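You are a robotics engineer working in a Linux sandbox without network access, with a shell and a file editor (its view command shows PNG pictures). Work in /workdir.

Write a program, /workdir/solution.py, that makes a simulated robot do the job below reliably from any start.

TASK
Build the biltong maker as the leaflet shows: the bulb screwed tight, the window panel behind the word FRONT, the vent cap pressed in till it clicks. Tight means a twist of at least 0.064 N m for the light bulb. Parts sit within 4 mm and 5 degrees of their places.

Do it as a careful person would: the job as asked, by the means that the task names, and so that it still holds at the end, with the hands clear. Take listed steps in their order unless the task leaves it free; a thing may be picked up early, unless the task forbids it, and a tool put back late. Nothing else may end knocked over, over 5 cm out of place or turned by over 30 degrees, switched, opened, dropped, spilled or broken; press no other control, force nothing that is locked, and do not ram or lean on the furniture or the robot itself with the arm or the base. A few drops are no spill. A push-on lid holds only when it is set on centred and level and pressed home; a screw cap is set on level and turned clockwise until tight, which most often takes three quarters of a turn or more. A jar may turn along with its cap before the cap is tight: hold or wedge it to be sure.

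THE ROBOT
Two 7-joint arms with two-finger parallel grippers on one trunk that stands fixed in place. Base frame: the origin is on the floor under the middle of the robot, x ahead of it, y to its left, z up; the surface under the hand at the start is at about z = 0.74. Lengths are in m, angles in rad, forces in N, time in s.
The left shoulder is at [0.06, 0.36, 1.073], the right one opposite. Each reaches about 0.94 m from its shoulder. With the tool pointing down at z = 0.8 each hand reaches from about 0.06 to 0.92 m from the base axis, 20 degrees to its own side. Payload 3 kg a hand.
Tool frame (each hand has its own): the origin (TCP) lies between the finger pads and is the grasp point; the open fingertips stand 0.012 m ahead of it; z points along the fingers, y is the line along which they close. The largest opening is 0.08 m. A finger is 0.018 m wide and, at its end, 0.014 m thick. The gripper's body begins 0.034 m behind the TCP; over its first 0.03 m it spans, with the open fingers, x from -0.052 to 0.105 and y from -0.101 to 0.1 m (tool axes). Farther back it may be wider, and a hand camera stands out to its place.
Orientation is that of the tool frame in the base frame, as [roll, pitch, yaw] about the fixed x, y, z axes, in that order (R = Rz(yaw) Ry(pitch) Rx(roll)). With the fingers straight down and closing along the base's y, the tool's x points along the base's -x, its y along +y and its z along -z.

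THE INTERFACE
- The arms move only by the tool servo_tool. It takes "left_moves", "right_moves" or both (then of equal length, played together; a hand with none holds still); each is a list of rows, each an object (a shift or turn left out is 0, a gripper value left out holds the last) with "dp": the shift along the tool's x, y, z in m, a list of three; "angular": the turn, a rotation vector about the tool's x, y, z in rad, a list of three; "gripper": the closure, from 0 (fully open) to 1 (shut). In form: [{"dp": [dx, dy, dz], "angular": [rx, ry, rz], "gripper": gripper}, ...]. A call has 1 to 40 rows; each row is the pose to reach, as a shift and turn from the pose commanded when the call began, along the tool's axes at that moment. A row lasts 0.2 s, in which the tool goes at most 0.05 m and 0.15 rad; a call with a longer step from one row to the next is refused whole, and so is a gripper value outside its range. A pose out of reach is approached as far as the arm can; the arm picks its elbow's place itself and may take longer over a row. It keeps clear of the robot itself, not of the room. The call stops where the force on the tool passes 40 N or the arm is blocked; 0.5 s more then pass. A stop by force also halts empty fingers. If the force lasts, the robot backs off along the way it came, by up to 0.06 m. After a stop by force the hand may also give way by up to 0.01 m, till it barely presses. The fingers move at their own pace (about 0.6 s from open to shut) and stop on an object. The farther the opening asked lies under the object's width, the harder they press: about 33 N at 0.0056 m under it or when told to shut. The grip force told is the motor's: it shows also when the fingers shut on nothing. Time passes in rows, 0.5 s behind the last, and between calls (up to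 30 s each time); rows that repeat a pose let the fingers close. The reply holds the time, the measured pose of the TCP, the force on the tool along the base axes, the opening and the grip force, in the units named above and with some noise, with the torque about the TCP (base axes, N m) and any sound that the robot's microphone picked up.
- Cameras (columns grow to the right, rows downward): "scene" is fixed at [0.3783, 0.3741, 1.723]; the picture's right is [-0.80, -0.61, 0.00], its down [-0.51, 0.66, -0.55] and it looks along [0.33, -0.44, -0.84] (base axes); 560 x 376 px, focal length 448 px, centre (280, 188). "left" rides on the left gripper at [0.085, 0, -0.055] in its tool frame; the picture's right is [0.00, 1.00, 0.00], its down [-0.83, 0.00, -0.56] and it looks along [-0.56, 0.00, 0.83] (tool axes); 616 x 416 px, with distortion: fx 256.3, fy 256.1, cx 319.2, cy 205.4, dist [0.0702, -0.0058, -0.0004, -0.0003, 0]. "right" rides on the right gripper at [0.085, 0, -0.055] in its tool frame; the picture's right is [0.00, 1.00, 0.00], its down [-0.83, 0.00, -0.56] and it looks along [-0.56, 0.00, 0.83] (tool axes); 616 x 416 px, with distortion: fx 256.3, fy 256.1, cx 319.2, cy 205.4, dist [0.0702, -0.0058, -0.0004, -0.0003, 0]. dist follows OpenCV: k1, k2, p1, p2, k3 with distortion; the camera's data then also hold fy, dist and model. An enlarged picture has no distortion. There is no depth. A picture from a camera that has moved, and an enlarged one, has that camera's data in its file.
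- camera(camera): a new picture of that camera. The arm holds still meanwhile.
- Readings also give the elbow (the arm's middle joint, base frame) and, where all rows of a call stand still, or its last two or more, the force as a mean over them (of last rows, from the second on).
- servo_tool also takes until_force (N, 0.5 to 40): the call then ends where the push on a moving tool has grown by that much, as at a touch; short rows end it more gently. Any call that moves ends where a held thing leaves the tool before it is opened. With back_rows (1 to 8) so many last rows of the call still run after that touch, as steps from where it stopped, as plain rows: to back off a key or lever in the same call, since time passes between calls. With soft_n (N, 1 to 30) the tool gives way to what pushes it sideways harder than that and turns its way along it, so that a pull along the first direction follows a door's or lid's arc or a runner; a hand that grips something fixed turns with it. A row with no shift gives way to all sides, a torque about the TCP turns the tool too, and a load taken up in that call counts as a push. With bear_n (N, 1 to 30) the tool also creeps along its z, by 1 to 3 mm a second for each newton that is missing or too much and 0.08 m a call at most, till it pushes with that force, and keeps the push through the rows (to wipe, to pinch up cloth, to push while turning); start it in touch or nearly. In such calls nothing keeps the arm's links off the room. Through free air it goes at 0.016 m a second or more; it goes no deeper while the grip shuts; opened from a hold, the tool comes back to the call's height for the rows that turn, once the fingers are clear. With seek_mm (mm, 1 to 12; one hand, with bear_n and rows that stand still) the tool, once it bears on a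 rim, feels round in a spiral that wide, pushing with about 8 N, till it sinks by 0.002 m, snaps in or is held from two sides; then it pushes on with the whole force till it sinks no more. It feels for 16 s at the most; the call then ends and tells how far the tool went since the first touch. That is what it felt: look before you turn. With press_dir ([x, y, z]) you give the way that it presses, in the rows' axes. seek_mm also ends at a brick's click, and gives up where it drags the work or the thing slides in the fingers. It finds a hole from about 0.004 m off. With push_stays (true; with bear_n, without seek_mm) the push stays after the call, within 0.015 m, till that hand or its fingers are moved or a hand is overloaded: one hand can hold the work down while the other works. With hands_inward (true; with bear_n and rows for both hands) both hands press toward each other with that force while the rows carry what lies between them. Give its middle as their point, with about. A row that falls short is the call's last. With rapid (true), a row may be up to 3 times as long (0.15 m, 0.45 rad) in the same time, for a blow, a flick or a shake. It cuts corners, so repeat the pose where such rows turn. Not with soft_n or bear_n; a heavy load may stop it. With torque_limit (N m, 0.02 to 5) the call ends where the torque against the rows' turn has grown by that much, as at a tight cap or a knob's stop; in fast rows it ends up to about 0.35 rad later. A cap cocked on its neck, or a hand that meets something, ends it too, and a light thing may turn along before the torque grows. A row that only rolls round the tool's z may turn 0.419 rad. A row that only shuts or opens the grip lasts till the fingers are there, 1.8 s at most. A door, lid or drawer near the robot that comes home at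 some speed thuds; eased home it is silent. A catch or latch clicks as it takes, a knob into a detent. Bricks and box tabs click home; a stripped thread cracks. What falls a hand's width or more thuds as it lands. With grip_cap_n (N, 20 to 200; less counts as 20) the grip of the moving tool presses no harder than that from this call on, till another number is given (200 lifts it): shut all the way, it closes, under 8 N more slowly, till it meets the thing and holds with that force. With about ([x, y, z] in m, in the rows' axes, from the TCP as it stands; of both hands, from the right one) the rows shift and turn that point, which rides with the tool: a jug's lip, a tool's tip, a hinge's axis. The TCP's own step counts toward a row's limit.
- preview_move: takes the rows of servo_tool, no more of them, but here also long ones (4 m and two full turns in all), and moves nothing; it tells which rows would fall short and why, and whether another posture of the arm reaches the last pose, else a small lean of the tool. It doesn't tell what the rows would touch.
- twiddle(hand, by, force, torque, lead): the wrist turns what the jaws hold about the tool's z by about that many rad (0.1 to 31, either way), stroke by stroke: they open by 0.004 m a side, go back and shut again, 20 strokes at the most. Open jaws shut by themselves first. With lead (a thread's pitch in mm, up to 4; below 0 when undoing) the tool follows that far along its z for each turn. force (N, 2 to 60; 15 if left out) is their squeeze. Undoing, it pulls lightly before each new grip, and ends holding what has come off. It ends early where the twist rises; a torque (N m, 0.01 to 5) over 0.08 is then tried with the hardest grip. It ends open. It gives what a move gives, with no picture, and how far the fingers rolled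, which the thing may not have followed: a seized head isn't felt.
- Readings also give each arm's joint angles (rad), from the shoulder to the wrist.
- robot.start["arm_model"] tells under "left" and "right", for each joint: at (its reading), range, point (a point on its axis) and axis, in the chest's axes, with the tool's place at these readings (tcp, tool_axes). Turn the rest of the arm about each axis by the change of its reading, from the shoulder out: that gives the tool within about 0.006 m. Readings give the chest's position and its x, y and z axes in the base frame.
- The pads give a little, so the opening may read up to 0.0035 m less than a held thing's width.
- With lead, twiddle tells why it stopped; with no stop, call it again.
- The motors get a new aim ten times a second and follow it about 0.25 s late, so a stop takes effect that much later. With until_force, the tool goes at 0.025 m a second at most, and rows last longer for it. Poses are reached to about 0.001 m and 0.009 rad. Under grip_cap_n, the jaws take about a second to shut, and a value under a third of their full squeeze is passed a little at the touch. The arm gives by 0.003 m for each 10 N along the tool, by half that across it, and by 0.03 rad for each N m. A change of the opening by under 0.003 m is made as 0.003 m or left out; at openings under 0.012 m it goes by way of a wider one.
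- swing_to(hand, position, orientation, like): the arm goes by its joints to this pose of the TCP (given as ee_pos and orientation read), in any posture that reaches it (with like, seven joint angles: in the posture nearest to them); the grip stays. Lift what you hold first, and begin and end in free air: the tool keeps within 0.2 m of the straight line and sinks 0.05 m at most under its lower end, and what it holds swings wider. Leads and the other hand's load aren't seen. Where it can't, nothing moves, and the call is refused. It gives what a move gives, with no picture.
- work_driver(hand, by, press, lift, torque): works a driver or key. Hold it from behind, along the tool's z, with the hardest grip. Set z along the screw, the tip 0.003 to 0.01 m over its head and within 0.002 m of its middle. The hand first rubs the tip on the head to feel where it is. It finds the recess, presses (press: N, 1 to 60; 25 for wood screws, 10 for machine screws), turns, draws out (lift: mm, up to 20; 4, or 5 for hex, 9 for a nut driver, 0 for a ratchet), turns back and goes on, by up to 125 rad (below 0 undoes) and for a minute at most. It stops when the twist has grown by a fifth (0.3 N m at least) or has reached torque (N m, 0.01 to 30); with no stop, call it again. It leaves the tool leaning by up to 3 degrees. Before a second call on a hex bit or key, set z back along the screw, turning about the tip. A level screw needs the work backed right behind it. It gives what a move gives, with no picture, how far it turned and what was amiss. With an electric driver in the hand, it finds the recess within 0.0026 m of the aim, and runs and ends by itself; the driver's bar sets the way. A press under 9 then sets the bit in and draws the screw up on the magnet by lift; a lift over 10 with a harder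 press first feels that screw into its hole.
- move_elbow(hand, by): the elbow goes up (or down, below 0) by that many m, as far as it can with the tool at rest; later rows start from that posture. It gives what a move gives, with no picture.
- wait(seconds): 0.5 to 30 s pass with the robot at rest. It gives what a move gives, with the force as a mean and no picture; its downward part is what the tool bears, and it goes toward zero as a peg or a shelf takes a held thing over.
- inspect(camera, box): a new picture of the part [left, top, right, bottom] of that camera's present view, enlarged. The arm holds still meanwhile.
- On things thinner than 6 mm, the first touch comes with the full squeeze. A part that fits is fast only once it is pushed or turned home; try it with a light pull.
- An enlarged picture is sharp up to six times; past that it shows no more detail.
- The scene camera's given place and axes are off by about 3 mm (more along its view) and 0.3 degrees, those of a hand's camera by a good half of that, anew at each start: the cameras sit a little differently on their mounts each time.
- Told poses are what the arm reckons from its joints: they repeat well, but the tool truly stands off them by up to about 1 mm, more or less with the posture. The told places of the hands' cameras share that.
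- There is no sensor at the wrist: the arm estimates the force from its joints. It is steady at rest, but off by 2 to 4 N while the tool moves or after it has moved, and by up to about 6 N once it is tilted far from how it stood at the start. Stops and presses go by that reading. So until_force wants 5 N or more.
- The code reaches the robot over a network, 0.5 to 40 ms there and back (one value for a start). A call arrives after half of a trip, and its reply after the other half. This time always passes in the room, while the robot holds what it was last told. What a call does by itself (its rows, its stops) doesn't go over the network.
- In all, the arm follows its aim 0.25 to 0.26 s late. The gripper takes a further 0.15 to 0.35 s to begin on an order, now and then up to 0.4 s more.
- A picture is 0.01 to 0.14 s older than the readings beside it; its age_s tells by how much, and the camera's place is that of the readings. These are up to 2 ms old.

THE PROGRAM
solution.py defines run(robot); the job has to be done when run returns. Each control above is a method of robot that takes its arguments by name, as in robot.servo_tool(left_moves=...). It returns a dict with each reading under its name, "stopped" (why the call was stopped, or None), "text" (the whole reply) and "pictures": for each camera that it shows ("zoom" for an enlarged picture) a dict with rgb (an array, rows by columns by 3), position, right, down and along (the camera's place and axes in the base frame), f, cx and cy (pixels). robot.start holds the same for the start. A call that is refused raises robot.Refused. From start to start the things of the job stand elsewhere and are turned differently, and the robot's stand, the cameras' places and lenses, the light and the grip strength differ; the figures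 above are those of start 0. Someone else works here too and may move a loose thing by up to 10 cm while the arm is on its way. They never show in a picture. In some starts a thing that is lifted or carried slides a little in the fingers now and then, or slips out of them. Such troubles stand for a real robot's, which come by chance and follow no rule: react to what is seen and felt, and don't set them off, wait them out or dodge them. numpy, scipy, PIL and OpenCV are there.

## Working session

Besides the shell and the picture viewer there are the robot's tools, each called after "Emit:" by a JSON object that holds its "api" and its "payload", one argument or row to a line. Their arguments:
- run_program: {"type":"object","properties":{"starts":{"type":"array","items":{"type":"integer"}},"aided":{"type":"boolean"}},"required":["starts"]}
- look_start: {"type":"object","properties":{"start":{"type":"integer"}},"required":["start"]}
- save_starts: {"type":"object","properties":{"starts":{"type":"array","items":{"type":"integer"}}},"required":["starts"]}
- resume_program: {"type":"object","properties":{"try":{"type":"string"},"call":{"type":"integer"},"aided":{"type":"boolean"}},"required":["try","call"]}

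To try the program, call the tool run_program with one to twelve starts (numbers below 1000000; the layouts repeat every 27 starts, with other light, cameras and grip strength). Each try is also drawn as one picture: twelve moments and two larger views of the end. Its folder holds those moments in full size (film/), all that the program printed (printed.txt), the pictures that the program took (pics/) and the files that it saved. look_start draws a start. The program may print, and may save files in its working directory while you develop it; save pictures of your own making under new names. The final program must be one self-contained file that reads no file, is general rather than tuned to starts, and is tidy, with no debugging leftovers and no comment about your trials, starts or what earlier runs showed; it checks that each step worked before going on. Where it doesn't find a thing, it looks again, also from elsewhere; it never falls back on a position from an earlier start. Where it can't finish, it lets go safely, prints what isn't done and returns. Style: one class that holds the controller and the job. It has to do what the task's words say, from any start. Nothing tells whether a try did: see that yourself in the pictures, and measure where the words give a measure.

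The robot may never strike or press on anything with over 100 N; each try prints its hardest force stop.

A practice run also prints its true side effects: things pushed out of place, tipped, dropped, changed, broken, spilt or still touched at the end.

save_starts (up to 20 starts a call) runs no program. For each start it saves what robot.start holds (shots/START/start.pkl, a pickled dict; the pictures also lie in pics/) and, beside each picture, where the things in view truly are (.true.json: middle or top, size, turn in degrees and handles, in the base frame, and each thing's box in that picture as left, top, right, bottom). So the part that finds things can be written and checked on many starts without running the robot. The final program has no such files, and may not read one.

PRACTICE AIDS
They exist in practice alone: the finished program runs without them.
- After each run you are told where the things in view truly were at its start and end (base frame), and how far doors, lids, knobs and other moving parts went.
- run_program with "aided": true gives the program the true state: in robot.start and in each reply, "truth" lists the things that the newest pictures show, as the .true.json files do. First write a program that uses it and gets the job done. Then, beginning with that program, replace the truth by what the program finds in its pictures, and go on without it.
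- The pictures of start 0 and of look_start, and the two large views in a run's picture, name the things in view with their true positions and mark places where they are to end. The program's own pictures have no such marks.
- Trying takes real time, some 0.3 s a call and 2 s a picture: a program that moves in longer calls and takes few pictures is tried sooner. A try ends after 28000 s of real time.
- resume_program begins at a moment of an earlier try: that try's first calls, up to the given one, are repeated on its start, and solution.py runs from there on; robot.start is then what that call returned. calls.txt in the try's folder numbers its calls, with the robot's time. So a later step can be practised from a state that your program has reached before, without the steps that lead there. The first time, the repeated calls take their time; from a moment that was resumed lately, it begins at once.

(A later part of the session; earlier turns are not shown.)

```bash
cd /workdir && cat src/00_head.py src/10_shapes.py
```

```text
"""Builds the biltong maker: bulb, drip pan, four panels, three rods, lid and vent cap.

Parts are found by matching their shapes to pictures from the hand cameras. While one hand
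holds a part over its place, the other looks at both, and the offset seen is taken out.
Lengths are in metres and angles in degrees unless a name says otherwise.
"""
from functools import cache
from itertools import product
from types import SimpleNamespace

import cv2
import numpy as np
from scipy.spatial.transform import Rotation

HANDS = ("left", "right")
OTHER = {"left": "right", "right": "left"}
SIDE = {"left": 1, "right": -1}

# The robot.
UPPER_ARM, FOREARM, WRIST_OFFSET, WRIST_TO_TCP = 0.3266, 0.3928, 0.088, 0.207
FOREARM_BEND = np.arctan2(0.0825, 0.384)
ROLL_INWARD, ROLL_OUTWARD = 209.0, 119.0
OPEN = 0.08
DOWN = np.diag([-1.0, 1.0, -1.0, 1.0])
CAMERA = np.array([[0, -0.8285, -0.56, 0.085], [1, 0, 0, 0], [0, -0.56, 0.8285, -0.055], [0, 0, 0, 1]])
MOUNT_ERROR = np.r_[0.0015, 0.0015, 0.0025, np.radians([0.2, 0.2, 0.2])]
VIEW_ERROR = np.r_[0.0006, 0.0006, 0.0006, np.radians([0.06, 0.06, 0.06])]
PARK = {"left": (0.52, 0.33, 1.22), "right": (0.52, -0.45, 1.2)}
NEAREST = 0.45
WORKSPACE = ((0.42, 1.0), (-0.7, 0.5))
STANDOFF = 0.07
MEETING = (0.54, 0.0, 0.85)
HANDOVER, FORBIDDEN = 0.6, 100.0

# How far a pose may be off, as a shift and a turn, and the least quality of a fit that counts.
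ROUGHLY = (0.005, 0.005, 0.0007, 0.05, 0.05, 2.0)
NEARLY = (0.002, 0.002, 0.0007, 0.05, 0.05, 0.7)
STANDING = (0.003, 0.001, 0.0007, 1.5, 0.1, 0.2)
HELD = (0.0013, 0.001, 0.0013, 0.6, 0.8, 0.6)
SLID = (0.006, 0.0015, 0.006, 1.5, 4.0, 1.5)
SET_DOWN = (0.002, 0.002, 0.003, 2.0, 2.0, 0.7)
FOUND = 0.25

# The kit.
PANELS = ("back", "window", "gauze")
TABLE = 0.74
BASE_TOP, GROOVE_FLOOR, UPRIGHT_TOP, PEG_TOP, SOCKET_TOP = 0.036, 0.012, 0.118, 0.128, 0.058
GROOVE_X, GROOVE_Y = 0.06775, 0.10775
PANEL_HEIGHT, PANEL_HALF, WIDE_HALF, GAUZE_HALF = 0.235, 0.0045, 0.1115, 0.062
LEDGE_OUT, NOTCH_FLOOR, TOOTH_TOP, NOTCH_PITCH = 0.0155, 0.213, 0.223, 0.035
SLOT_PITCH, SLOT_FLOOR = 0.052, 0.008
ROD_RADIUS, ROD_HALF, ROD_ON_REST = 0.006, 0.1015, 0.02
LID_RIM, LID_TOP, COLLAR_TOP, COLLAR_RADIUS = 0.009, 0.018, 0.036, 0.027
CAP_SPIGOT, CAP_TOP, CAP_RADIUS = 0.010, 0.024, 0.026
BULB_CENTRE, BULB_RADIUS = 0.0495, 0.0225
PAN_TOP = 0.018
BOX_TOP = GROOVE_FLOOR + PANEL_HEIGHT


def shift(x=0.0, y=0.0, z=0.0):
    pose = np.eye(4)
    pose[:3, 3] = x, y, z
    return pose


def turn(axis, degrees):
    pose = np.eye(4)
    pose[:3, :3] = Rotation.from_euler(axis, degrees, degrees=True).as_matrix()
    return pose


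def about(point, motion):
    """The motion, made about the given point instead of the origin."""
    return shift(*point) @ motion @ shift(*-np.asarray(point))


def twist(vector):
    """The pose of six numbers: a shift and a rotation vector in radians."""
    pose = shift(*vector[:3])
    pose[:3, :3] = Rotation.from_rotvec(vector[3:]).as_matrix()
    return pose


def untwist(pose):
    return np.r_[pose[:3, 3], Rotation.from_matrix(pose[:3, :3]).as_rotvec()]


def inverse(pose):
    return np.linalg.inv(pose)


def apply(pose, points):
    return np.asarray(points, float) @ pose[:3, :3].T + pose[:3, 3]


def unit(vectors):
    return vectors / np.maximum(np.linalg.norm(vectors, axis=-1, keepdims=True), 1e-12)


def dot(a, b):
    return np.sum(a * b, axis=-1)


def wrap(degrees, period=360.0):
    return (degrees + period / 2) % period - period / 2


def heading(pose):
    return np.degrees(np.arctan2(pose[1, 0], pose[0, 0]))


def tool(position, yaw=0.0, tilt=0.0, roll=0.0):
    """A tool pose: fingers down, then tilted toward the heading yaw, the camera trailing."""
    return shift(*position) @ turn("z", yaw) @ turn("x", roll) @ turn("y", -tilt) @ DOWN


def sight_line(azimuth, elevation):
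    """The direction in which one looks down at something from this elevation."""
    yaw, dip = np.radians(azimuth), np.radians(elevation)
    return np.stack([np.cos(yaw) * np.cos(dip), np.sin(yaw) * np.cos(dip), -np.sin(dip)], -1)


def box(x, y, z):
    """A box as its lowest and highest corner; a single number stands for a range about zero."""
    return np.array([(-a, a) if np.isscalar(a) else sorted(a) for a in (x, y, z)], float).T


def box_edges(corners):
    low, high = corners
    edges = []
    for axis in range(3):
        for pick in product((low, high), repeat=2):
            ends = np.array([low, high])
            for other, corner in zip(((axis + 1) % 3, (axis + 2) % 3), pick):
                ends[:, other] = corner[other]
            if high[axis] > low[axis] and not any(np.array_equal(ends, e) for e in edges):
                edges.append(ends)
    return edges


def box_skin(corners, step):
    """Points on the surface of a box, about step apart."""
    axes = [np.linspace(a, b, int(np.ceil((b - a) / step)) + 1) for a, b in corners.T]
    grid = np.stack(np.meshgrid(*axes), -1).reshape(-1, 3)
    return grid[((grid == corners[0]) | (grid == corners[1])).any(1)]


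def disc_boxes(radius, z):
    """Boxes that fill most of an upright cylinder."""
    return [box(radius * np.cos(a), radius * np.sin(a), z) for a in np.radians([20, 45, 70])]



def outline(x, y, z):
    return box_edges(box(x, y, (z, z)))


def circle(radius, z, count=24):
    angles = np.linspace(0, 2 * np.pi, count, endpoint=False)
    return np.c_[radius * np.cos(angles), radius * np.sin(angles), np.full(count, z)]


def ring(radius, z, count=24):
    """A circle as tangents, each touching it in its middle."""
    corners = circle(radius / np.cos(np.pi / count), z, count)
    return list(np.stack([corners, np.roll(corners, 1, 0)], 1))


def dots(x, y, z, step=0.025):
    """Points that cover a level rectangle or line."""
    return box_skin(box(x, y, (z, z)), step)


def border(x, y, z, step=0.025):
    return np.unique(np.vstack([box_skin(edge, step) for edge in outline(x, y, z)]), axis=0)


def pieces(edges, longest=0.022):
    """The edges, cut into short pieces."""
    cut = []
    for start, end in edges:
        stops = np.linspace(start, end, int(np.ceil(np.linalg.norm(end - start) / longest)) + 1)
        cut += zip(stops[:-1], stops[1:])
    return np.array(cut).reshape(-1, 2, 3)


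def shape(boxes, edges=(), marks=(), tubes=(), balls=(), period=180):
    """What is known of a kind of thing, about the middle of its foot.

    boxes fill it; edges, tubes (two ends and a radius) and balls give the lines that a picture
    of it shows; marks are sets of points with the colour that they show from above; period is
    the turn about the vertical after which it looks the same.
    """
    skin = np.vstack([box_skin(corners, 0.03) for corners in boxes])
    return SimpleNamespace(boxes=np.array(boxes), skin=skin, pieces=pieces(edges), marks=marks,
                           tubes=tubes, balls=balls, period=period)


def base_shape():
    body, gap = box(0.085, 0.125, (0, BASE_TOP)), (GROOVE_FLOOR, BASE_TOP)
    boxes = [box(0.085, 0.125, (0, GROOVE_FLOOR)), box(0.0625, 0.1025, gap),
             *disc_boxes(0.016, (BASE_TOP, SOCKET_TOP))]
    edges = (box_edges(body) + outline(0.073, 0.113, BASE_TOP) + outline(0.0625, 0.1025, BASE_TOP)
             + ring(0.0155, SOCKET_TOP, 12))
    for side in (1, -1):
        across = (side * 0.0603, side * 0.0721)
        upright = box(0.059, across, (BASE_TOP, UPRIGHT_TOP))
        boxes += [upright, box((side * 0.073, side * 0.085), 0.125, gap),
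                  box(0.073, (side * 0.113, side * 0.125), gap)]
        boxes += [box((end * 0.051, end * 0.059), across, (UPRIGHT_TOP, PEG_TOP))
                  for end in (1, -1)]
        edges += box_edges(upright)
    marks = [("wood", border(0.079, 0.119, BASE_TOP)), ("dark", border(GROOVE_X, GROOVE_Y, 0.034)),
             ("white", circle(0.012, SOCKET_TOP, 8)), ("wood", circle(0.035, BASE_TOP, 8)),
             ("table", border(0.1, 0.14, 0))]
    return shape(boxes, edges, marks)


def wide_shape():
    body = box(WIDE_HALF, PANEL_HALF, (0, PANEL_HEIGHT))
    return shape([body], box_edges(body))


def gauze_shape():
    body = box(GAUZE_HALF, PANEL_HALF, (0, PANEL_HEIGHT))
    ledge = box(0.052, (PANEL_HALF, LEDGE_OUT), (0.203, NOTCH_FLOOR))
    teeth = [box((side * near, side * far), (PANEL_HALF, LEDGE_OUT), (NOTCH_FLOOR, TOOTH_TOP))
             for side in (1, -1) for near, far in ((0.007, 0.028), (0.042, 0.052))]
    edges = box_edges(body) + [e for e in box_edges(ledge) if e[0, 2] < NOTCH_FLOOR]
    edges += [e for tooth in teeth for e in box_edges(tooth) if e[1, 2] > NOTCH_FLOOR]
    return shape([body, ledge, *teeth], edges, period=360)


def holder_shape():
    slots = SLOT_PITCH * (np.arange(4) - 1.5)
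    walls = np.r_[-0.1, np.c_[slots - 0.00525, slots + 0.00525].ravel(), 0.1].reshape(-1, 2)
    boxes = [box(0.113, wall, (0, BASE_TOP)) for wall in walls]
    boxes += [box((end * 0.113, end * 0.123), 0.1, (0, BASE_TOP)) for end in (1, -1)]
    edges = box_edges(box(0.123, 0.1, (0, BASE_TOP)))
    for slot in slots:
        edges += outline(0.113, (slot - 0.00525, slot + 0.00525), BASE_TOP)
    tops = np.vstack([dots(0.05, (slot, slot), SLOT_FLOOR + PANEL_HEIGHT) for slot in slots])
    marks = [("solid", border(0.113, 0.09, BASE_TOP)), ("solid", tops),
             ("table", border(0.138, 0.115, 0))]
    return shape(boxes, edges, marks)


def lid_shape():
    body = box(0.085, 0.125, (0, LID_TOP))
    edges = (box_edges(body) + ring(COLLAR_RADIUS - 0.0005, COLLAR_TOP, 16)
             + ring(0.0234, COLLAR_TOP, 16))
    marks = [("wood", border(0.075, 0.115, LID_TOP)), ("wood", border(0.045, 0.06, LID_TOP)),
             ("plain", circle(0.025, COLLAR_TOP, 12)), ("table", border(0.097, 0.137, 0))]
    return shape([body, *disc_boxes(COLLAR_RADIUS, (LID_TOP, COLLAR_TOP))], edges, marks)


def pan_shape():
    edges = [edge * np.where(edge[0] != edge[1], 0.88, 1)
             for edge in outline(0.0495, 0.0995, PAN_TOP) + outline(0.0493, 0.0993, 0.001)]
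    marks = [("plain", dots(0.03, 0.08, 0.01)), ("plain", border(0.043, 0.092, PAN_TOP)),
             ("table", border(0.06, 0.11, 0.01))]
    return shape([box(0.05, 0.1, (0, PAN_TOP))], edges, marks)


def bulb_shape():
    boxes = [*disc_boxes(0.016, (0.034, 0.065)), box(0.005, 0.005, (0, 0.034))]
    marks = [("white", circle(0.008, BULB_CENTRE, 4)), ("white", circle(0.017, BULB_CENTRE, 8)),
             ("tinted", circle(0.032, BULB_CENTRE, 12))]
    return shape(boxes, marks=marks, balls=[((0, 0, BULB_CENTRE), BULB_RADIUS)],
                 tubes=[((0, 0, 0.002), (0, 0, 0.018), 0.007)], period=0)


def cap_shape():
    boxes = [*disc_boxes(CAP_RADIUS, (CAP_SPIGOT, CAP_TOP)), *disc_boxes(0.021, (0, CAP_SPIGOT))]
    edges = ring(CAP_RADIUS - 0.0005, CAP_TOP - 0.0005, 20) + ring(CAP_RADIUS, CAP_SPIGOT, 20)
    marks = [("grey", circle(0.01, CAP_TOP, 4)), ("grey", circle(0.021, CAP_TOP, 10)),
             ("tinted", circle(0.035, CAP_SPIGOT, 12))]
    return shape(boxes, edges, marks, period=0,
                 tubes=[((0, 0, CAP_SPIGOT), (0, 0, CAP_TOP - 0.002), CAP_RADIUS)])


def rod_shape():
    """Unlike the other shapes, a rod is given about its centre."""
    ends = [edge[:, [0, 2, 1]] for side in (1, -1) for edge in ring(0.0055, side * ROD_HALF, 10)]
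    beside = np.array(list(product((-0.014, 0.014), (-0.094, -0.086, 0.086, 0.094), [0])))
    tips = np.array([(0, y, 0) for y in (-0.096, -0.086, 0.086, 0.096)])
    marks = [("wood", dots((0, 0), 0.08, 0, 0.015)), ("wood", tips), ("table", beside),
             ("table", np.array([(0, 0.11, 0), (0, -0.11, 0)]))]
    return shape([box(0.0045, ROD_HALF, 0.0045)], ends, marks,
                 tubes=[((0, -ROD_HALF, 0), (0, ROD_HALF, 0), ROD_RADIUS)])


def rest_shape():
    boxes, edges = [box(0.04, 0.064, (0, 0.003))], outline(0.04, 0.064, 0.003)
    for side in (1, -1):
        across = (side * 0.064, side * 0.076)
        boxes.append(box(0.048, across, (0, 0.014)))
        edges += box_edges(box(0.048, across, (0, 0.018)))
    marks = [("wood", dots(0.034, 0.068, 0.006, 0.017)), ("table", dots((0.05, 0.05), 0.05, 0)),
             ("table", dots((-0.05, -0.05), 0.05, 0)), ("table", border(0.06, 0.088, 0))]
    return shape(boxes, edges, marks)


def hand_boxes(width):
    """The hand in its tool frame, with the fingers this far apart: five boxes, then the fingers'."""
    boxes = [box(0.018, 0.102, (-0.105, -0.034)), box((-0.052, -0.03), 0.016, (-0.081, -0.045)),
             box((0.076, 0.108), 0.013, (-0.082, -0.05)), box((0.03, 0.076), 0.005, (-0.098, -0.068)),
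             box(0.04, 0.04, (-0.2, -0.105))]
    for side in (1, -1):
        inner = side * width / 2
        boxes += [box(0.009, (inner, inner + side * 0.014), (-0.006, 0.012)),
                  box(0.0095, (inner + side * 0.01, inner + side * 0.02), (-0.016, -0.006)),
                  box(0.0105, (inner + side * 0.014, inner + side * 0.025), (-0.034, -0.016))]
    return np.array(boxes)


SHAPES = {
    "base": base_shape(), "holder": holder_shape(), "lid": lid_shape(), "pan": pan_shape(),
    "bulb": bulb_shape(), "cap": cap_shape(), "rod": rod_shape(), "rest": rest_shape(),
    "back": wide_shape(), "window": wide_shape(), "gauze": gauze_shape(),
}


def skin_of(*items):
    return np.vstack([apply(item.pose, item.shape.skin) for item in items])


def thing(kind, pose):
    """A thing on the table. While it is held, pivot is the tool's pose in the thing's frame."""
    return SimpleNamespace(kind=kind, shape=SHAPES[kind], pose=pose, pivot=np.eye(4), quality=0.0,
                           seated=False)
```

```bash
cd /workdir && cat src/15_arm.py src/17_grips.py src/30_motion.py
```

```text
def tool_angles(hand, pose):
    """A tool pose as position, yaw, roll and tilt, the yaw wound as this hand's wrist allows."""
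    yaw, roll, pitch = Rotation.from_matrix((pose @ DOWN)[:3, :3]).as_euler("ZXY", degrees=True)
    middle = -60 * SIDE[hand]
    return np.r_[pose[:3, 3], middle + wrap(yaw - middle), roll, -pitch]


def tool_poses(values):
    poses = np.tile(np.eye(4), (len(values), 1, 1))
    poses[:, :3, :3] = Rotation.from_euler("ZXY", values[:, 3:] * (1, 1, -1), degrees=True).as_matrix()
    poses[:, :3, 3] = values[:, :3]
    return poses @ DOWN


def leg_length(start, end):
    """The length of a leg between two sets of tool angles, a turn of 2 degrees counting as 1 cm."""
    return max(np.linalg.norm(end[:3] - start[:3]), np.abs(end[3:] - start[3:]).sum() / 200)


def path_through(stops, step, ease=False):
    """Tool poses along straight legs, a step apart at most; with ease, each leg starts and ends slowly."""
    values = []
    for start, end in zip(stops[:-1], stops[1:]):
        steps = leg_length(start, end) / step
        share = np.linspace(0, 1, int(np.ceil(steps)) + 1)[1:]
        if ease:
            speed = np.minimum(1, np.arange(1, np.ceil(steps) + 3) / 3)
            speed = np.minimum(speed, speed[::-1])
            share = np.cumsum(speed) / speed.sum()
        values += list(start + share[:, None] * (end - start))
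    return tool_poses(np.array(values or stops[-1:]))


def angle_between(a, b):
    return np.degrees(np.arccos(np.clip(dot(a, b), -1, 1)))


def frames(origins, x_axes, z_axes):
    poses = np.tile(np.eye(4), (len(origins), 1, 1))
    x_axes = unit(x_axes - dot(x_axes, z_axes)[:, None] * z_axes)
    poses[:, :3] = np.stack([x_axes, np.cross(z_axes, x_axes), z_axes, origins], -1)
    return poses


def arm_links(hand, shoulder, poses):
    """For each tool pose, with the elbow up: the arm's reach to spare, and where its links are.

    The room left in the wrist joints counts as reach too, at two millimetres a degree.
    """
    pointing = poses[:, :3, 2]
    knuckle = poses[:, :3, 3] - WRIST_TO_TCP * pointing
    forearm = unit(knuckle - shoulder)
    for _ in range(3):
        outward = unit(forearm - dot(forearm, pointing)[:, None] * pointing)
        wrist = knuckle - WRIST_OFFSET * outward
        span = np.linalg.norm(wrist - shoulder, axis=1)
        along = unit(wrist - shoulder)
        up = unit((0, 0, 1) - along[:, 2:] * along)
        lift = np.arccos(np.clip((UPPER_ARM ** 2 + span ** 2 - FOREARM ** 2) / (2 * UPPER_ARM * span), -1, 1))
        elbow = shoulder + UPPER_ARM * (np.cos(lift)[:, None] * along + np.sin(lift)[:, None] * up)
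        slope = FOREARM_BEND - np.arcsin(UPPER_ARM * np.sin(lift) / FOREARM)
        forearm = np.cos(slope)[:, None] * along + np.sin(slope)[:, None] * up
    bend = angle_between(forearm, pointing)
    swivel = angle_between(np.cross(outward, pointing), np.cross(up, along))
    roll = np.degrees(np.arctan2(dot(outward, poses[:, :3, 1]), -dot(outward, poses[:, :3, 0])))
    roll = wrap(roll * SIDE[hand] - (ROLL_INWARD - ROLL_OUTWARD) / 2)
    room = np.minimum.reduce([bend - 5, 170 - bend, 110 - swivel,
                              (ROLL_INWARD + ROLL_OUTWARD) / 2 - 8 - np.abs(roll)])
    spare = np.minimum.reduce([UPPER_ARM + FOREARM - span, span - 0.28, room / 500])
    links = [(frames(knuckle, outward, pointing), box((-0.15, 0.05), 0.07, (-0.085, 0.055))),
             (frames(wrist, up, unit(wrist - elbow)), box(0.06, 0.09, (-FOREARM - 0.06, 0)))]
    return spare, links


def separation(poses, boxes, item):
    """How far boxes, carried by each of the poses, keep from a thing; negative when they overlap."""
    relative = inverse(item.pose) @ poses
    own = relative[:, :3, :3].transpose(0, 2, 1)
    fixed = np.broadcast_to(np.eye(3), own.shape)
    crossed = np.cross(own[:, :, None], fixed[:, None]).reshape(-1, 9, 3)
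    crossed[np.linalg.norm(crossed, axis=-1) < 1e-4] = (0, 0, 1)
    axes = np.concatenate([fixed, own, unit(crossed)], 1).transpose(0, 2, 1)
    turned = own @ axes
    theirs = item.shape.boxes
    apart = ((boxes.mean(1) @ turned + relative[:, None, :3, 3] @ axes)[:, :, None]
             - (theirs.mean(1) @ axes)[:, None])
    sizes = ((np.ptp(boxes, axis=1) @ np.abs(turned))[:, :, None]
             + (np.ptp(theirs, axis=1) @ np.abs(axes))[:, None]) / 2
    return (np.abs(apart) - sizes).max(-1).min((1, 2))


def clearance(poses, boxes, things):
    """How far boxes, carried by each of the poses, keep from all the things, up to 5 cm."""
    gaps = np.full(len(poses), 0.05)
    corners = boxes.reshape(-1, 3)
    middles = poses[:, :3] @ np.r_[(corners.min(0) + corners.max(0)) / 2, 1]
    for item in things:
        local, theirs = apply(inverse(item.pose), middles), item.shape.boxes.reshape(-1, 3)
        away = np.linalg.norm(local - np.clip(local, theirs.min(0), theirs.max(0)), axis=1)
        near = away < np.linalg.norm(np.ptp(corners, axis=0)) / 2 + 0.05
        if near.any():
            gaps[near] = np.minimum(gaps[near], separation(poses[near], boxes, item))
    return gaps


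def obstacle(pose, *boxes):
    return SimpleNamespace(kind="obstacle", pose=pose, shape=SimpleNamespace(boxes=np.array(boxes)))


def handling(grips, width, spins, force=200, play=0.012):
    """How a kind of part is handled.

    grips are tool poses in the part's frame, each with a cost; the camera may be on either side.
    width is the part's width between the pads, and play how much wider the fingers open for it.
    spins are the motions after which the part fits its seat as before.
    """
    poses = [pose @ turn("z", side) for pose, _ in grips for side in (0, 180)]
    costs = [cost + extra for _, cost in grips for extra in (0, 0.02)]
    return SimpleNamespace(grips=np.array(poses), costs=np.array(costs), width=width,
                           opening=width + play, spins=np.array(spins), force=force)


def turns(axis, step):
    return [turn(axis, angle) for angle in range(0, 360, step)]


def wide_handling():
    grips = [(end @ tool((-offset, 0, PANEL_HEIGHT - depth), tilt=tilt), 4 * offset + 40 * (0.016 - depth))
             for end, offset, depth, tilt
             in product(turns("z", 180), (0.001, 0.05, 0.095), (0.01, 0.016), (0, 15, 30, 45))]
    return handling(grips, 2 * PANEL_HALF, turns("z", 180))


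def gauze_handling():
    """A gauze panel is held over one of the teeth on its ledge."""
    middle = shift(y=(LEDGE_OUT - PANEL_HALF) / 2)
    grips = [(middle @ end @ tool((-offset, 0, height), tilt=tilt),
              4 * abs(offset) + 20 * (height - 0.214) + tilt / 500)
             for end, offset, height, tilt
             in product(turns("z", 180), (-0.0175, 0.0175, 0.045), (0.214, 0.219), range(0, 61, 15))]
    return handling(grips, LEDGE_OUT + PANEL_HALF, [np.eye(4)])


def round_handling(height, radius, tilts, spins, **options):
    grips = [(tool((0, 0, height + tilt * 0.0001), yaw, tilt), tilt / 60)
             for yaw, tilt in product(range(0, 360, 30), tilts)]
    return handling(grips, 2 * radius, spins, **options)


def pan_handling():
    grips = [(side @ tool((-0.0495, along, PAN_TOP - 0.0015), yaw=90), 10 * abs(along))
             for side, along in product(turns("z", 180), (0, 0.03, -0.03))]
    return handling(grips, 0.001, turns("z", 180), play=0.018)


def rod_handling():
    grips = [(end @ tool((0, -offset, rise), 90, tilt), 10 * offset + tilt / 100 + 30 * rise)
             for end, offset, rise, tilt
             in product(turns("z", 180), (0, 0.03), (0.002, 0.005, 0.0075), (0, 15, 30))]
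    spins = [turn("y", roll) @ end for roll in (0, 10, -10) for end in turns("z", 180)]
    return handling(grips, 2 * ROD_RADIUS, spins, play=0.01)


HANDLING = {
    "bulb": round_handling(BULB_CENTRE + 0.008, BULB_RADIUS, [0], turns("z", 30), force=20),
    "cap": round_handling(CAP_SPIGOT + 0.013, CAP_RADIUS, (0, 15, 30), turns("z", 30), play=0.02),
    "lid": round_handling(LID_TOP + 0.0135, COLLAR_RADIUS, (0, 12, 24), turns("z", 180), play=0.02),
    "back": wide_handling(), "window": wide_handling(), "gauze": gauze_handling(),
    "pan": pan_handling(), "rod": rod_handling(),
}


@cache
def pair_costs(kind):
    """For each two grips on a kind of part, the cost of one hand passing it to the other."""
    how = HANDLING[kind]
    if kind not in PANELS:
        return np.full((len(how.grips),) * 2, np.inf)
    boxes = np.array([*hand_boxes(how.opening + 0.02), box(0.068, 0.068, (-0.3, -0.125))])
    gaps = np.array([separation(how.grips, boxes, obstacle(grip, *boxes)) for grip in how.grips])
    return HANDOVER + how.costs + shortfall(gaps - 0.012, 0.015)


def lifting(item):
    """The poses by which a part leaves its place: a panel goes up and along its slot."""
    if item.kind not in PANELS:
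        return np.array([shift(z=0.05) @ item.pose])
    back = -0.07 * np.sign(item.pose[0, 0])
    return item.pose @ np.array([shift(z=0.04), shift(back, 0, PANEL_HEIGHT + 0.015)])


def edge_first(seat, edge, tilt, depth, back, snug):
    """The poses that take a part into a seat of this depth, leading with the given point.

    Tilted, and set back from the wall, the part dips that point into the seat. It then goes snug
    up to the wall, which leaves all the play to its other end, and is levelled.
    """
    toward, up = unit(np.multiply(edge, (1, 1, 0))), np.array([0, 0, 1])
    dipped = about(edge, twist(np.r_[0, 0, 0, np.radians(tilt) * np.cross(up, toward)]))
    stops = [(-back, depth + 0.004), (-back, depth - 0.005), (snug, depth - 0.005)]
    poses = [seat @ shift(*(along * toward + height * up)) for along, height in stops]
    return [*(pose @ dipped for pose in poses), poses[-1]]


def shortfall(value, enough):
    """A cost that is nothing at enough, one at zero and forbidding below zero."""
    return np.clip(1 - value / enough, 0, None) ** 2 + FORBIDDEN * (value < 0)


class Builder:
    """The robot's controller, what it knows of the table, and the steps of the job."""

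    def __init__(self, robot):
        self.robot, self.now = robot, robot.start
        chest = np.array(self.now["chest position"])
        self.shoulders = {hand: chest + self.now["arm_model"][hand]["point"][0] for hand in HANDS}
        self.lenses = self.now["pictures"]
        self.mounts = {hand: np.eye(4) for hand in HANDS}
        self.held = dict.fromkeys(HANDS)
        self.room = [obstacle(np.eye(4), box((0.4, 2), 2, (0, TABLE)))]
        self.things = []
        self.base = None

    # Moving

    def call(self, name, **arguments):
        reply = getattr(self.robot, name)(**arguments)
        self.now = {**self.now, **reply}
        for hand, item in self.held.items():
            if item:
                item.pose = self.pose(hand) @ inverse(item.pivot)
        return reply

    def pose(self, hand):
        return shift(*self.now[hand + "_ee_pos"]) @ turn("xyz", np.degrees(self.now[hand + "_orientation"]))

    def width(self, hand):
        return self.now[hand + "_width"]

    def others(self, *items):
        return [other for other in self.things if not any(other is item for item in items)]

    def arm(self, hand):
        """The hand and its arm where they are, as obstacles."""
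        _, links = arm_links(hand, self.shoulders[hand], self.pose(hand)[None])
        return [obstacle(self.pose(hand), *hand_boxes(self.width(hand))),
                *(obstacle(poses[0], corners) for poses, corners in links)]

    def margins(self, hand, poses, width, things, load=None):
        """For each tool pose: the reach to spare, the arm's clearance, and that of fingers and load."""
        spare, links = arm_links(hand, self.shoulders[hand], poses)
        things, boxes = things + self.room, hand_boxes(width)
        body = [clearance(poses, boxes[:5], things)]
        body += [clearance(places, corners[None], things) for places, corners in links]
        tip = clearance(poses, boxes[5:], things)
        if load:
            tip = np.minimum(tip, clearance(poses @ inverse(load.pivot), load.shape.boxes, things))
        return spare, np.min(body, axis=0), tip

    def follow(self, hand, path, width=None, **options):
        """Sends the tool through the poses, one to a row, and tells whether it got through."""
        grip = {} if width is None else {"gripper": float(np.clip(1 - width / OPEN, 0, 1))}
        for first in range(0, len(path), 40):
            steps = [untwist(inverse(self.pose(hand)) @ pose) for pose in path[first:first + 40]]
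            rows = [{"dp": step[:3].tolist(), "angular": step[3:].tolist(), **grip} for step in steps]
            self.call("servo_tool", **{hand + "_moves": rows}, **options)
            self.check_hold(hand)
            if self.now["stopped"]:
                return False
        return True

    def check_hold(self, hand):
        item = self.held[hand]
        if item and self.width(hand) < 0.6 * item.gripped - 0.0002:
            self.held[hand], item.pivot = None, np.eye(4)
            raise RuntimeError(f"the {item.kind} slipped out of the fingers")

    def move(self, hand, *goals, step=None, **options):
        """Moves the tool straight from goal to goal."""
        stops = [tool_angles(hand, pose) for pose in (self.pose(hand), *goals)]
        step = step or (0.022 if self.held[hand] else 0.038)
        return self.follow(hand, path_through(stops, step, ease=True), **options)

    def set_width(self, hand, width):
        closure = float(np.clip(1 - width / OPEN, 0, 1))
        self.call("servo_tool", **{hand + "_moves": [{"gripper": closure}, {}]})

    def route(self, hand, goal, things):
        """The poses to pass on a clear way to the goal, and how far it is from being clear."""
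        start, end = tool_angles(hand, self.pose(hand)), tool_angles(hand, goal)
        ways = [[start, end]]
        for height, inward in product(np.arange(0.85, 1.33, 0.04), (1.2, 0.7, 0.62, 0.54)):
            rise = [np.r_[stop[:2], max(stop[2], height), stop[3:]] for stop in (start, end)]
            near = [np.r_[min(stop[0], inward), stop[1:]] for stop in rise]
            ways += [[start, near[0], end], [start, near[1], end], [start, *near, end],
                     [start, rise[0], *near, rise[1], end],
                     [start, rise[0], np.r_[near[0][:3], end[3:]], rise[1], end],
                     [start, rise[0], np.r_[near[1][:3], start[3:]], rise[1], end]]
        distinct = {}
        for way in ways:
            way = [way[0], *(b for a, b in zip(way, way[1:]) if leg_length(a, b) > 1e-6)]
            distinct[np.round(way, 3).tobytes()] = way
        ways = sorted(distinct.values(), key=lambda way: sum(map(leg_length, way, way[1:])) + 0.04 * len(way))
        best = None
        for way in ways:
            path = np.concatenate([self.pose(hand)[None], path_through(way, 0.02)])
            ramp = 0.004 * np.arange(len(path)) - 0.003
            lack = 0
            margins = self.margins(hand, path, self.width(hand), things, self.held[hand])
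            for values, enough in zip(margins, (0.012, 0.018, 0.018)):
                wanted = np.minimum(enough, np.minimum(values[0] + ramp, values[-1] + ramp[::-1]))
                lack = max(lack, (wanted - values).max())
            if best is None or lack < best[1]:
                best = tool_poses(np.array(way[1:] or way)), lack
            if lack <= 0:
                break
        return best

    def travel(self, hand, goal):
        """Takes the tool to the goal by a clear way, sending the other hand aside if need be."""
        other, things = OTHER[hand], self.others(self.held[hand])
        goals, lack = self.route(hand, goal, things + ([] if self.parkable(other) else self.arm(other)))
        if self.parkable(other):
            stops = [tool_angles(hand, pose) for pose in (self.pose(hand), *goals)]
            margins = self.margins(hand, path_through(stops, 0.03), OPEN, self.arm(other), self.held[hand])
            alone = self.margins(hand, path_through(stops, 0.03), OPEN, [], self.held[hand])
            if any(((near < 0.04) & (near < far)).any() for near, far in zip(margins[1:], alone[1:])):
                self.park(other)
                goals, lack = self.route(hand, goal, things + self.arm(other))
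        if lack > 0.012:
            raise RuntimeError(f"the {hand} hand finds no clear way")
        self.move(hand, *goals)
        miss = untwist(inverse(goal) @ self.pose(hand))
        if np.linalg.norm(miss[:3]) > 0.01 or np.linalg.norm(miss[3:]) > 0.08:
            raise RuntimeError(f"the {hand} hand fell short of its goal")

    def parkable(self, hand):
        return not self.held[hand] and np.linalg.norm(self.pose(hand)[:3, 3] - PARK[hand]) > 0.02

    def park(self, hand):
        goals, _ = self.route(hand, tool(PARK[hand]), self.things + self.arm(OTHER[hand]))
        self.move(hand, *goals)
```

```bash
cd /workdir && cat src/20_vision.py
```

```text
def make_view(picture, hand, tool_pose, hands):
    """A picture with its camera's told place on the hand and the hands that may hide things."""
    camera = np.eye(4)
    camera[:3] = np.array([picture[key] for key in ("right", "down", "along", "position")]).T
    colour = np.log(cv2.GaussianBlur(picture["rgb"].astype(np.float32), (0, 0), 0.6) + 8)
    return SimpleNamespace(colour=colour, focal=picture["f"], hand=hand, hands=hands,
                           centre=np.array([picture["cx"], picture["cy"]]) - 0.5,
                           tool=tool_pose, lens=inverse(tool_pose) @ camera, camera=camera)


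def project(view, points):
    local = apply(inverse(view.camera), points)
    return local[..., :2] / np.maximum(local[..., 2:], 1e-3) * view.focal + view.centre


def in_picture(view, pixels):
    return ((pixels > 2) & (pixels < np.array(view.colour.shape[1::-1]) - 3)).all(-1)


def sample(image, pixels):
    flat = pixels.reshape(-1, pixels.shape[-2], 2).astype(np.float32)
    values = cv2.remap(image, flat, None, cv2.INTER_LINEAR, borderMode=cv2.BORDER_REPLICATE)
    return values.reshape(pixels.shape[:-1] + image.shape[2:])


def hidden(eye, points, things, skin=0.0007):
    """Which of the points the things hide from the eye."""
    blocked = np.zeros(points.shape[:-1], bool)
    for item in things:
        into = inverse(item.pose)
        start = apply(into, eye)
        rays = apply(into, points) - start
        rays[np.abs(rays) < 1e-9] = 1e-9
        for low, high in item.shape.boxes:
            if ((low < start) & (start < high)).all():
                continue
            first, second = (low + skin - start) / rays, (high - skin - start) / rays
            enter, leave = np.minimum(first, second).max(-1), np.maximum(first, second).min(-1)
            blocked |= (enter < leave) & (enter > 0) & (enter < 1)
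    return blocked


def colour_map(view, name):
    """How surely each pixel shows the named colour, from 0 to 1."""
    red, green, blue = np.moveaxis(view.colour, -1, 0)
    warm, light = red - blue, view.colour.mean(-1)

    def above(value, level, width):
        return np.clip((value - level) / width + 0.5, 0, 1)

    leaf = above(green - (red + blue) / 2, 0.12, 0.06) * (1 - above(warm, 0.15, 0.1))
    wood, table = above(warm, 0.22, 0.12), above(-warm, 0.2, 0.1) * (1 - leaf)
    plain = np.clip(1 - wood - table - leaf, 0, 1)
    level = np.median(light[table > 0.5]) if (table > 0.5).any() else np.median(light)
    white = plain * above(light, min(level + 0.25, 5.4), 0.2)
    return {"wood": wood, "table": table, "green": leaf, "plain": plain, "white": white,
            "grey": plain - white, "tinted": 1 - plain, "solid": 1 - table,
            "dark": above(level - light, 0.45, 0.4) * (1 - table)}[name].astype(np.float32)


def plan_view(views, name, height, grid):
    """The named colour as the views show it at this height, and where they show it at all."""
    points = np.dstack([grid, np.full(grid.shape[:2], height)])
    total, weight = np.zeros((2,) + grid.shape[:2], np.float32)
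    for view in views:
        eye, pixels = view.camera[:3, 3], project(view, points)
        if not hasattr(view, "free"):
            view.free = free_pixels(view)
        steep = unit(eye - points)[..., 2] ** 6
        seen = steep * in_picture(view, pixels) * sample(view.free, pixels)
        total += seen * sample(colour_map(view, name), pixels)
        weight += seen
    return (total + 0.003) / (weight + 0.01)


def free_pixels(view):
    """A mask of the pixels that no hand covers."""
    mask = np.ones(view.colour.shape[:2], np.float32)
    for hand in view.hands:
        for corners in hand.shape.boxes:
            points = apply(hand.pose, box_skin(corners, 0.03))
            points = points[apply(inverse(view.camera), points)[:, 2] > 0.03]
            if len(points):
                hull = cv2.convexHull(project(view, points).astype(np.int32))
                cv2.fillConvexPoly(mask, hull, 0.0)
    return mask


def scan(views, kind, height, region, count=1, step=0.003):
    """The likeliest places of a kind of thing standing at this height, with their scores."""
    form = SHAPES[kind]
    pad = int(0.19 / step)
    xs, ys = (np.arange(low - pad * step, high + pad * step, step) for low, high in region)
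    grid = np.dstack(np.meshgrid(xs, ys, indexing="ij"))
    maps = [plan_view(views, name, height + points[0, 2], grid) for name, points in form.marks]
    rows, columns = len(xs) - 2 * pad, len(ys) - 2 * pad
    yaws = np.arange(-90, 90, 3.0) if form.period else [0.0]
    best, best_yaw = np.zeros((2, rows, columns), np.float32)
    for yaw in yaws:
        score = np.ones((rows, columns), np.float32)
        for colours, (_, points) in zip(maps, form.marks):
            cells = np.round(apply(turn("z", yaw), points)[:, :2] / step).astype(int) + pad
            score *= 0.1 + 0.9 * sum(colours[i:i + rows, j:j + columns] for i, j in cells) / len(cells)
        best_yaw[score > best] = yaw
        best = np.maximum(best, score)
    found = []
    for _ in range(count):
        i, j = np.unravel_index(best.argmax(), best.shape)
        pose = shift(xs[i + pad], ys[j + pad], height) @ turn("z", best_yaw[i, j])
        found.append((float(best[i, j]) ** (1 / len(maps)), pose))
        cv2.circle(best, (int(j), int(i)), int(0.012 / step), 0.0, -1)
    return found


def lines_of(item, eye):
    """The pieces of line that a thing shows to an eye, in the thing's frame."""
    eye = apply(inverse(item.pose), eye)
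    lines = [item.shape.pieces]
    for start, end, radius in item.shape.tubes:
        ends = np.array([start, end], float)
        side = unit(np.cross(ends[1] - ends[0], eye - ends[0])) * radius
        lines.append(pieces([ends + side, ends - side]))
    for centre, radius in item.shape.balls:
        sight = eye - centre
        share = radius / np.linalg.norm(sight)
        across = unit(np.cross(sight, (0.3, 0.1, 1)))
        axes = np.array([across, np.cross(unit(sight), across), unit(sight)])
        rim = np.array(ring(radius * np.sqrt(1 - share ** 2), radius * share)) @ axes
        lines.append(rim[rim.mean(1)[:, 2] > -0.5 * radius] + centre)
    return np.concatenate(lines)


def lever(frame, points, gradients):
    """How values with these gradients at these points change with a twist in this frame."""
    local = gradients @ frame[:3, :3]
    return np.c_[local, np.cross(apply(inverse(frame), points), local)]


def trace(view, item, others, reach, peaks=6):
    """Looks for edges in a picture, up to reach to both sides of each visible line of a thing."""
    eye = view.camera[:3, 3]
    lines = apply(item.pose, lines_of(item, eye))
    ends = project(view, lines)
    length = np.linalg.norm(ends[:, 1] - ends[:, 0], axis=1)
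    depth = apply(inverse(view.camera), lines.mean(1))[:, 2]
    keep = in_picture(view, ends).all(1) & (length > 1.5) & (depth > 0.03)
    tested = lines[:, :1] + np.array([0.1, 0.5, 0.9])[:, None] * (lines[:, 1:] - lines[:, :1])
    keep[keep] = ~hidden(eye, tested[keep], [item, *others, *view.hands]).any(1)
    if keep.sum() < 3:
        return None
    lines, ends, length, depth = lines[keep], ends[keep], length[keep], depth[keep]
    along, pixel = ends[:, 1] - ends[:, 0], depth / view.focal
    normal = unit(along[:, ::-1] * (1, -1))
    half = int(np.clip(reach / np.median(pixel), 4, 90))
    spots = ends[:, :1] + np.linspace(0.1, 0.9, 8)[:, None] * along[:, None]
    steps = np.arange(-half - 2, half + 3)
    profile = sample(view.colour, spots[:, :, None] + steps[:, None] * normal[:, None, None]).mean(1)
    slope = np.linalg.norm(profile[:, 2:] - profile[:, :-2], axis=-1)
    before, at, after = slope[:, :-2], slope[:, 1:-1], slope[:, 2:]
    crest = np.where((at >= before) & (at > after) & (at > 0.025), at, 0)
    place = steps[2:-2] + (before - after) / np.minimum(2 * (before - 2 * at + after), -1e-6)
    order = np.argsort(-crest, axis=1)[:, :peaks]
    crest, place = (np.take_along_axis(values, order, 1) for values in (crest, place))
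    middle = lines.mean(1)
    sideways = np.c_[normal, -dot(normal, project(view, middle) - view.centre) / view.focal]
    return SimpleNamespace(view=view, item=item, points=middle, pixel=pixel,
                           gradients=sideways @ view.camera[:3, :3].T,
                           weight=np.clip(length / 12, 0.3, 1), strength=crest / (crest + 0.12),
                           offsets=np.where(crest > 0, place, 0) * pixel[:, None])


def settle(traces, rows, sigmas, spent, starts, scales):
    """From each start, the steps that bring the lines onto nearby edges; the best one is given.

    rows tell how each line moves with the unknowns, sigmas how far these may be off, and spent
    how far they have gone already.
    """
    offsets, strength, pixel, weight = (np.concatenate([getattr(t, key) for t in traces])
                                        for key in ("offsets", "strength", "pixel", "weight"))
    noise = np.hypot(0.0005, 0.5 * pixel)
    steps = starts
    for scale in scales:
        width = np.hypot(scale, 0.7 * pixel)[:, None]
        gaps = offsets - (steps @ rows.T)[..., None]
        pull = strength / (1 + (gaps / width) ** 2) ** 2
        pick = pull.argmax(-1)
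        aims = offsets[np.arange(len(offsets)), pick]
        match = pull.max(-1) * weight
        weighted = rows.T * (match / np.hypot(noise, scale / 2) ** 2)[:, None]
        normal = weighted @ rows + np.diag(sigmas ** -2.0)
        right = dot(weighted, aims[:, None]) - spent / sigmas ** 2
        steps = np.linalg.solve(normal, right[..., None])[..., 0]
    score = match.sum(1) - 0.15 * (((steps + spent) / sigmas) ** 2).sum(1)
    best = score.argmax()
    return steps[best], match[best], weight, normal[best]


def fit(views, loose, fixed, mounts, calibrate=False):
    """Moves the loose things till their lines lie on the edges in the views.

    loose holds pairs of a thing and how far its pose may be off, as a shift and a turn in its
    pivot's frame. Each view's camera gives a little too; with calibrate, so do the camera mounts.
    Each loose thing gets a quality, from 0 to 1, and the spread left in its pose.
    """
    items = [item for item, _ in loose]
    sigmas = [np.r_[sigma[:3], np.radians(sigma[3:])] + 1e-5 for _, sigma in loose]
    sigmas += [VIEW_ERROR] * len(views) + [MOUNT_ERROR * (1 if calibrate else 1e-3)] * len(HANDS)
    sigmas = np.array(sigmas)
    spent = np.zeros_like(sigmas)
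    priors, told = [item.pose for item in items], dict(mounts)
    random = np.random.default_rng(0)

    def place_all():
        for item, prior, step in zip(items, priors, spent):
            item.pose = prior @ item.pivot @ twist(step) @ inverse(item.pivot)
        for hand, step in zip(HANDS, spent[-len(HANDS):]):
            mounts[hand] = told[hand] @ CAMERA @ twist(step) @ inverse(CAMERA)
        for view, step in zip(views, spent[len(items):]):
            view.camera = view.tool @ mounts[view.hand] @ view.lens @ twist(step)

    def improve(chosen, reach, starts, scales):
        place_all()
        traces, rows = [], []
        for (v, view), i in product(enumerate(views), chosen):
            found = trace(view, items[i], [o for o in (*items, *fixed) if o is not items[i]], reach)
            if found:
                block = np.zeros((len(found.points),) + sigmas.shape)
                joints = {i: (1, items[i].pose @ items[i].pivot), len(items) + v: (-1, view.camera),
                          HANDS.index(view.hand) - len(HANDS): (-1, view.tool @ CAMERA)}
                for index, (sign, frame) in joints.items():
                    block[:, index] = sign * lever(frame, found.points, found.gradients)
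                traces.append(found)
                rows.append(block.reshape(len(block), -1))
        if not traces:
            return
        step, match, weight, normal = settle(traces, np.vstack(rows), sigmas.ravel(), spent.ravel(),
                                             starts.reshape(len(starts), -1), scales)
        moved = [*chosen, *range(len(items), len(spent))]
        spent[moved] += step.reshape(spent.shape)[moved]
        owners = np.concatenate([[id(t.item)] * len(t.points) for t in traces])
        spread = np.sqrt(np.diag(np.linalg.inv(normal))).reshape(spent.shape)
        for i in chosen:
            own = owners == id(items[i])
            items[i].quality = match[own].sum() / (weight[own].sum() + 2)
            items[i].spread = spread[i]

    for i, item in enumerate(items):
        item.quality, item.spread = 0.0, sigmas[i]
        size = np.linalg.norm(item.shape.skin - item.pivot[:3, 3], axis=1).max()
        play = sigmas[i, :3].max() + size * sigmas[i, 3:].max()
        starts = np.zeros((80,) + sigmas.shape)
        starts[1:, i] = random.normal(size=(79, 6)) * sigmas[i]
        first = np.clip(play / 4, 0.001, 0.004)
        improve([i], 2 * play + 0.004, starts, np.geomspace(first, 0.0007, 7))
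    for scale in (0.001, 0.0006):
        improve(range(len(items)), 0.004, np.zeros((1,) + sigmas.shape), [scale, 0.0005, 0.0004])
    place_all()
```

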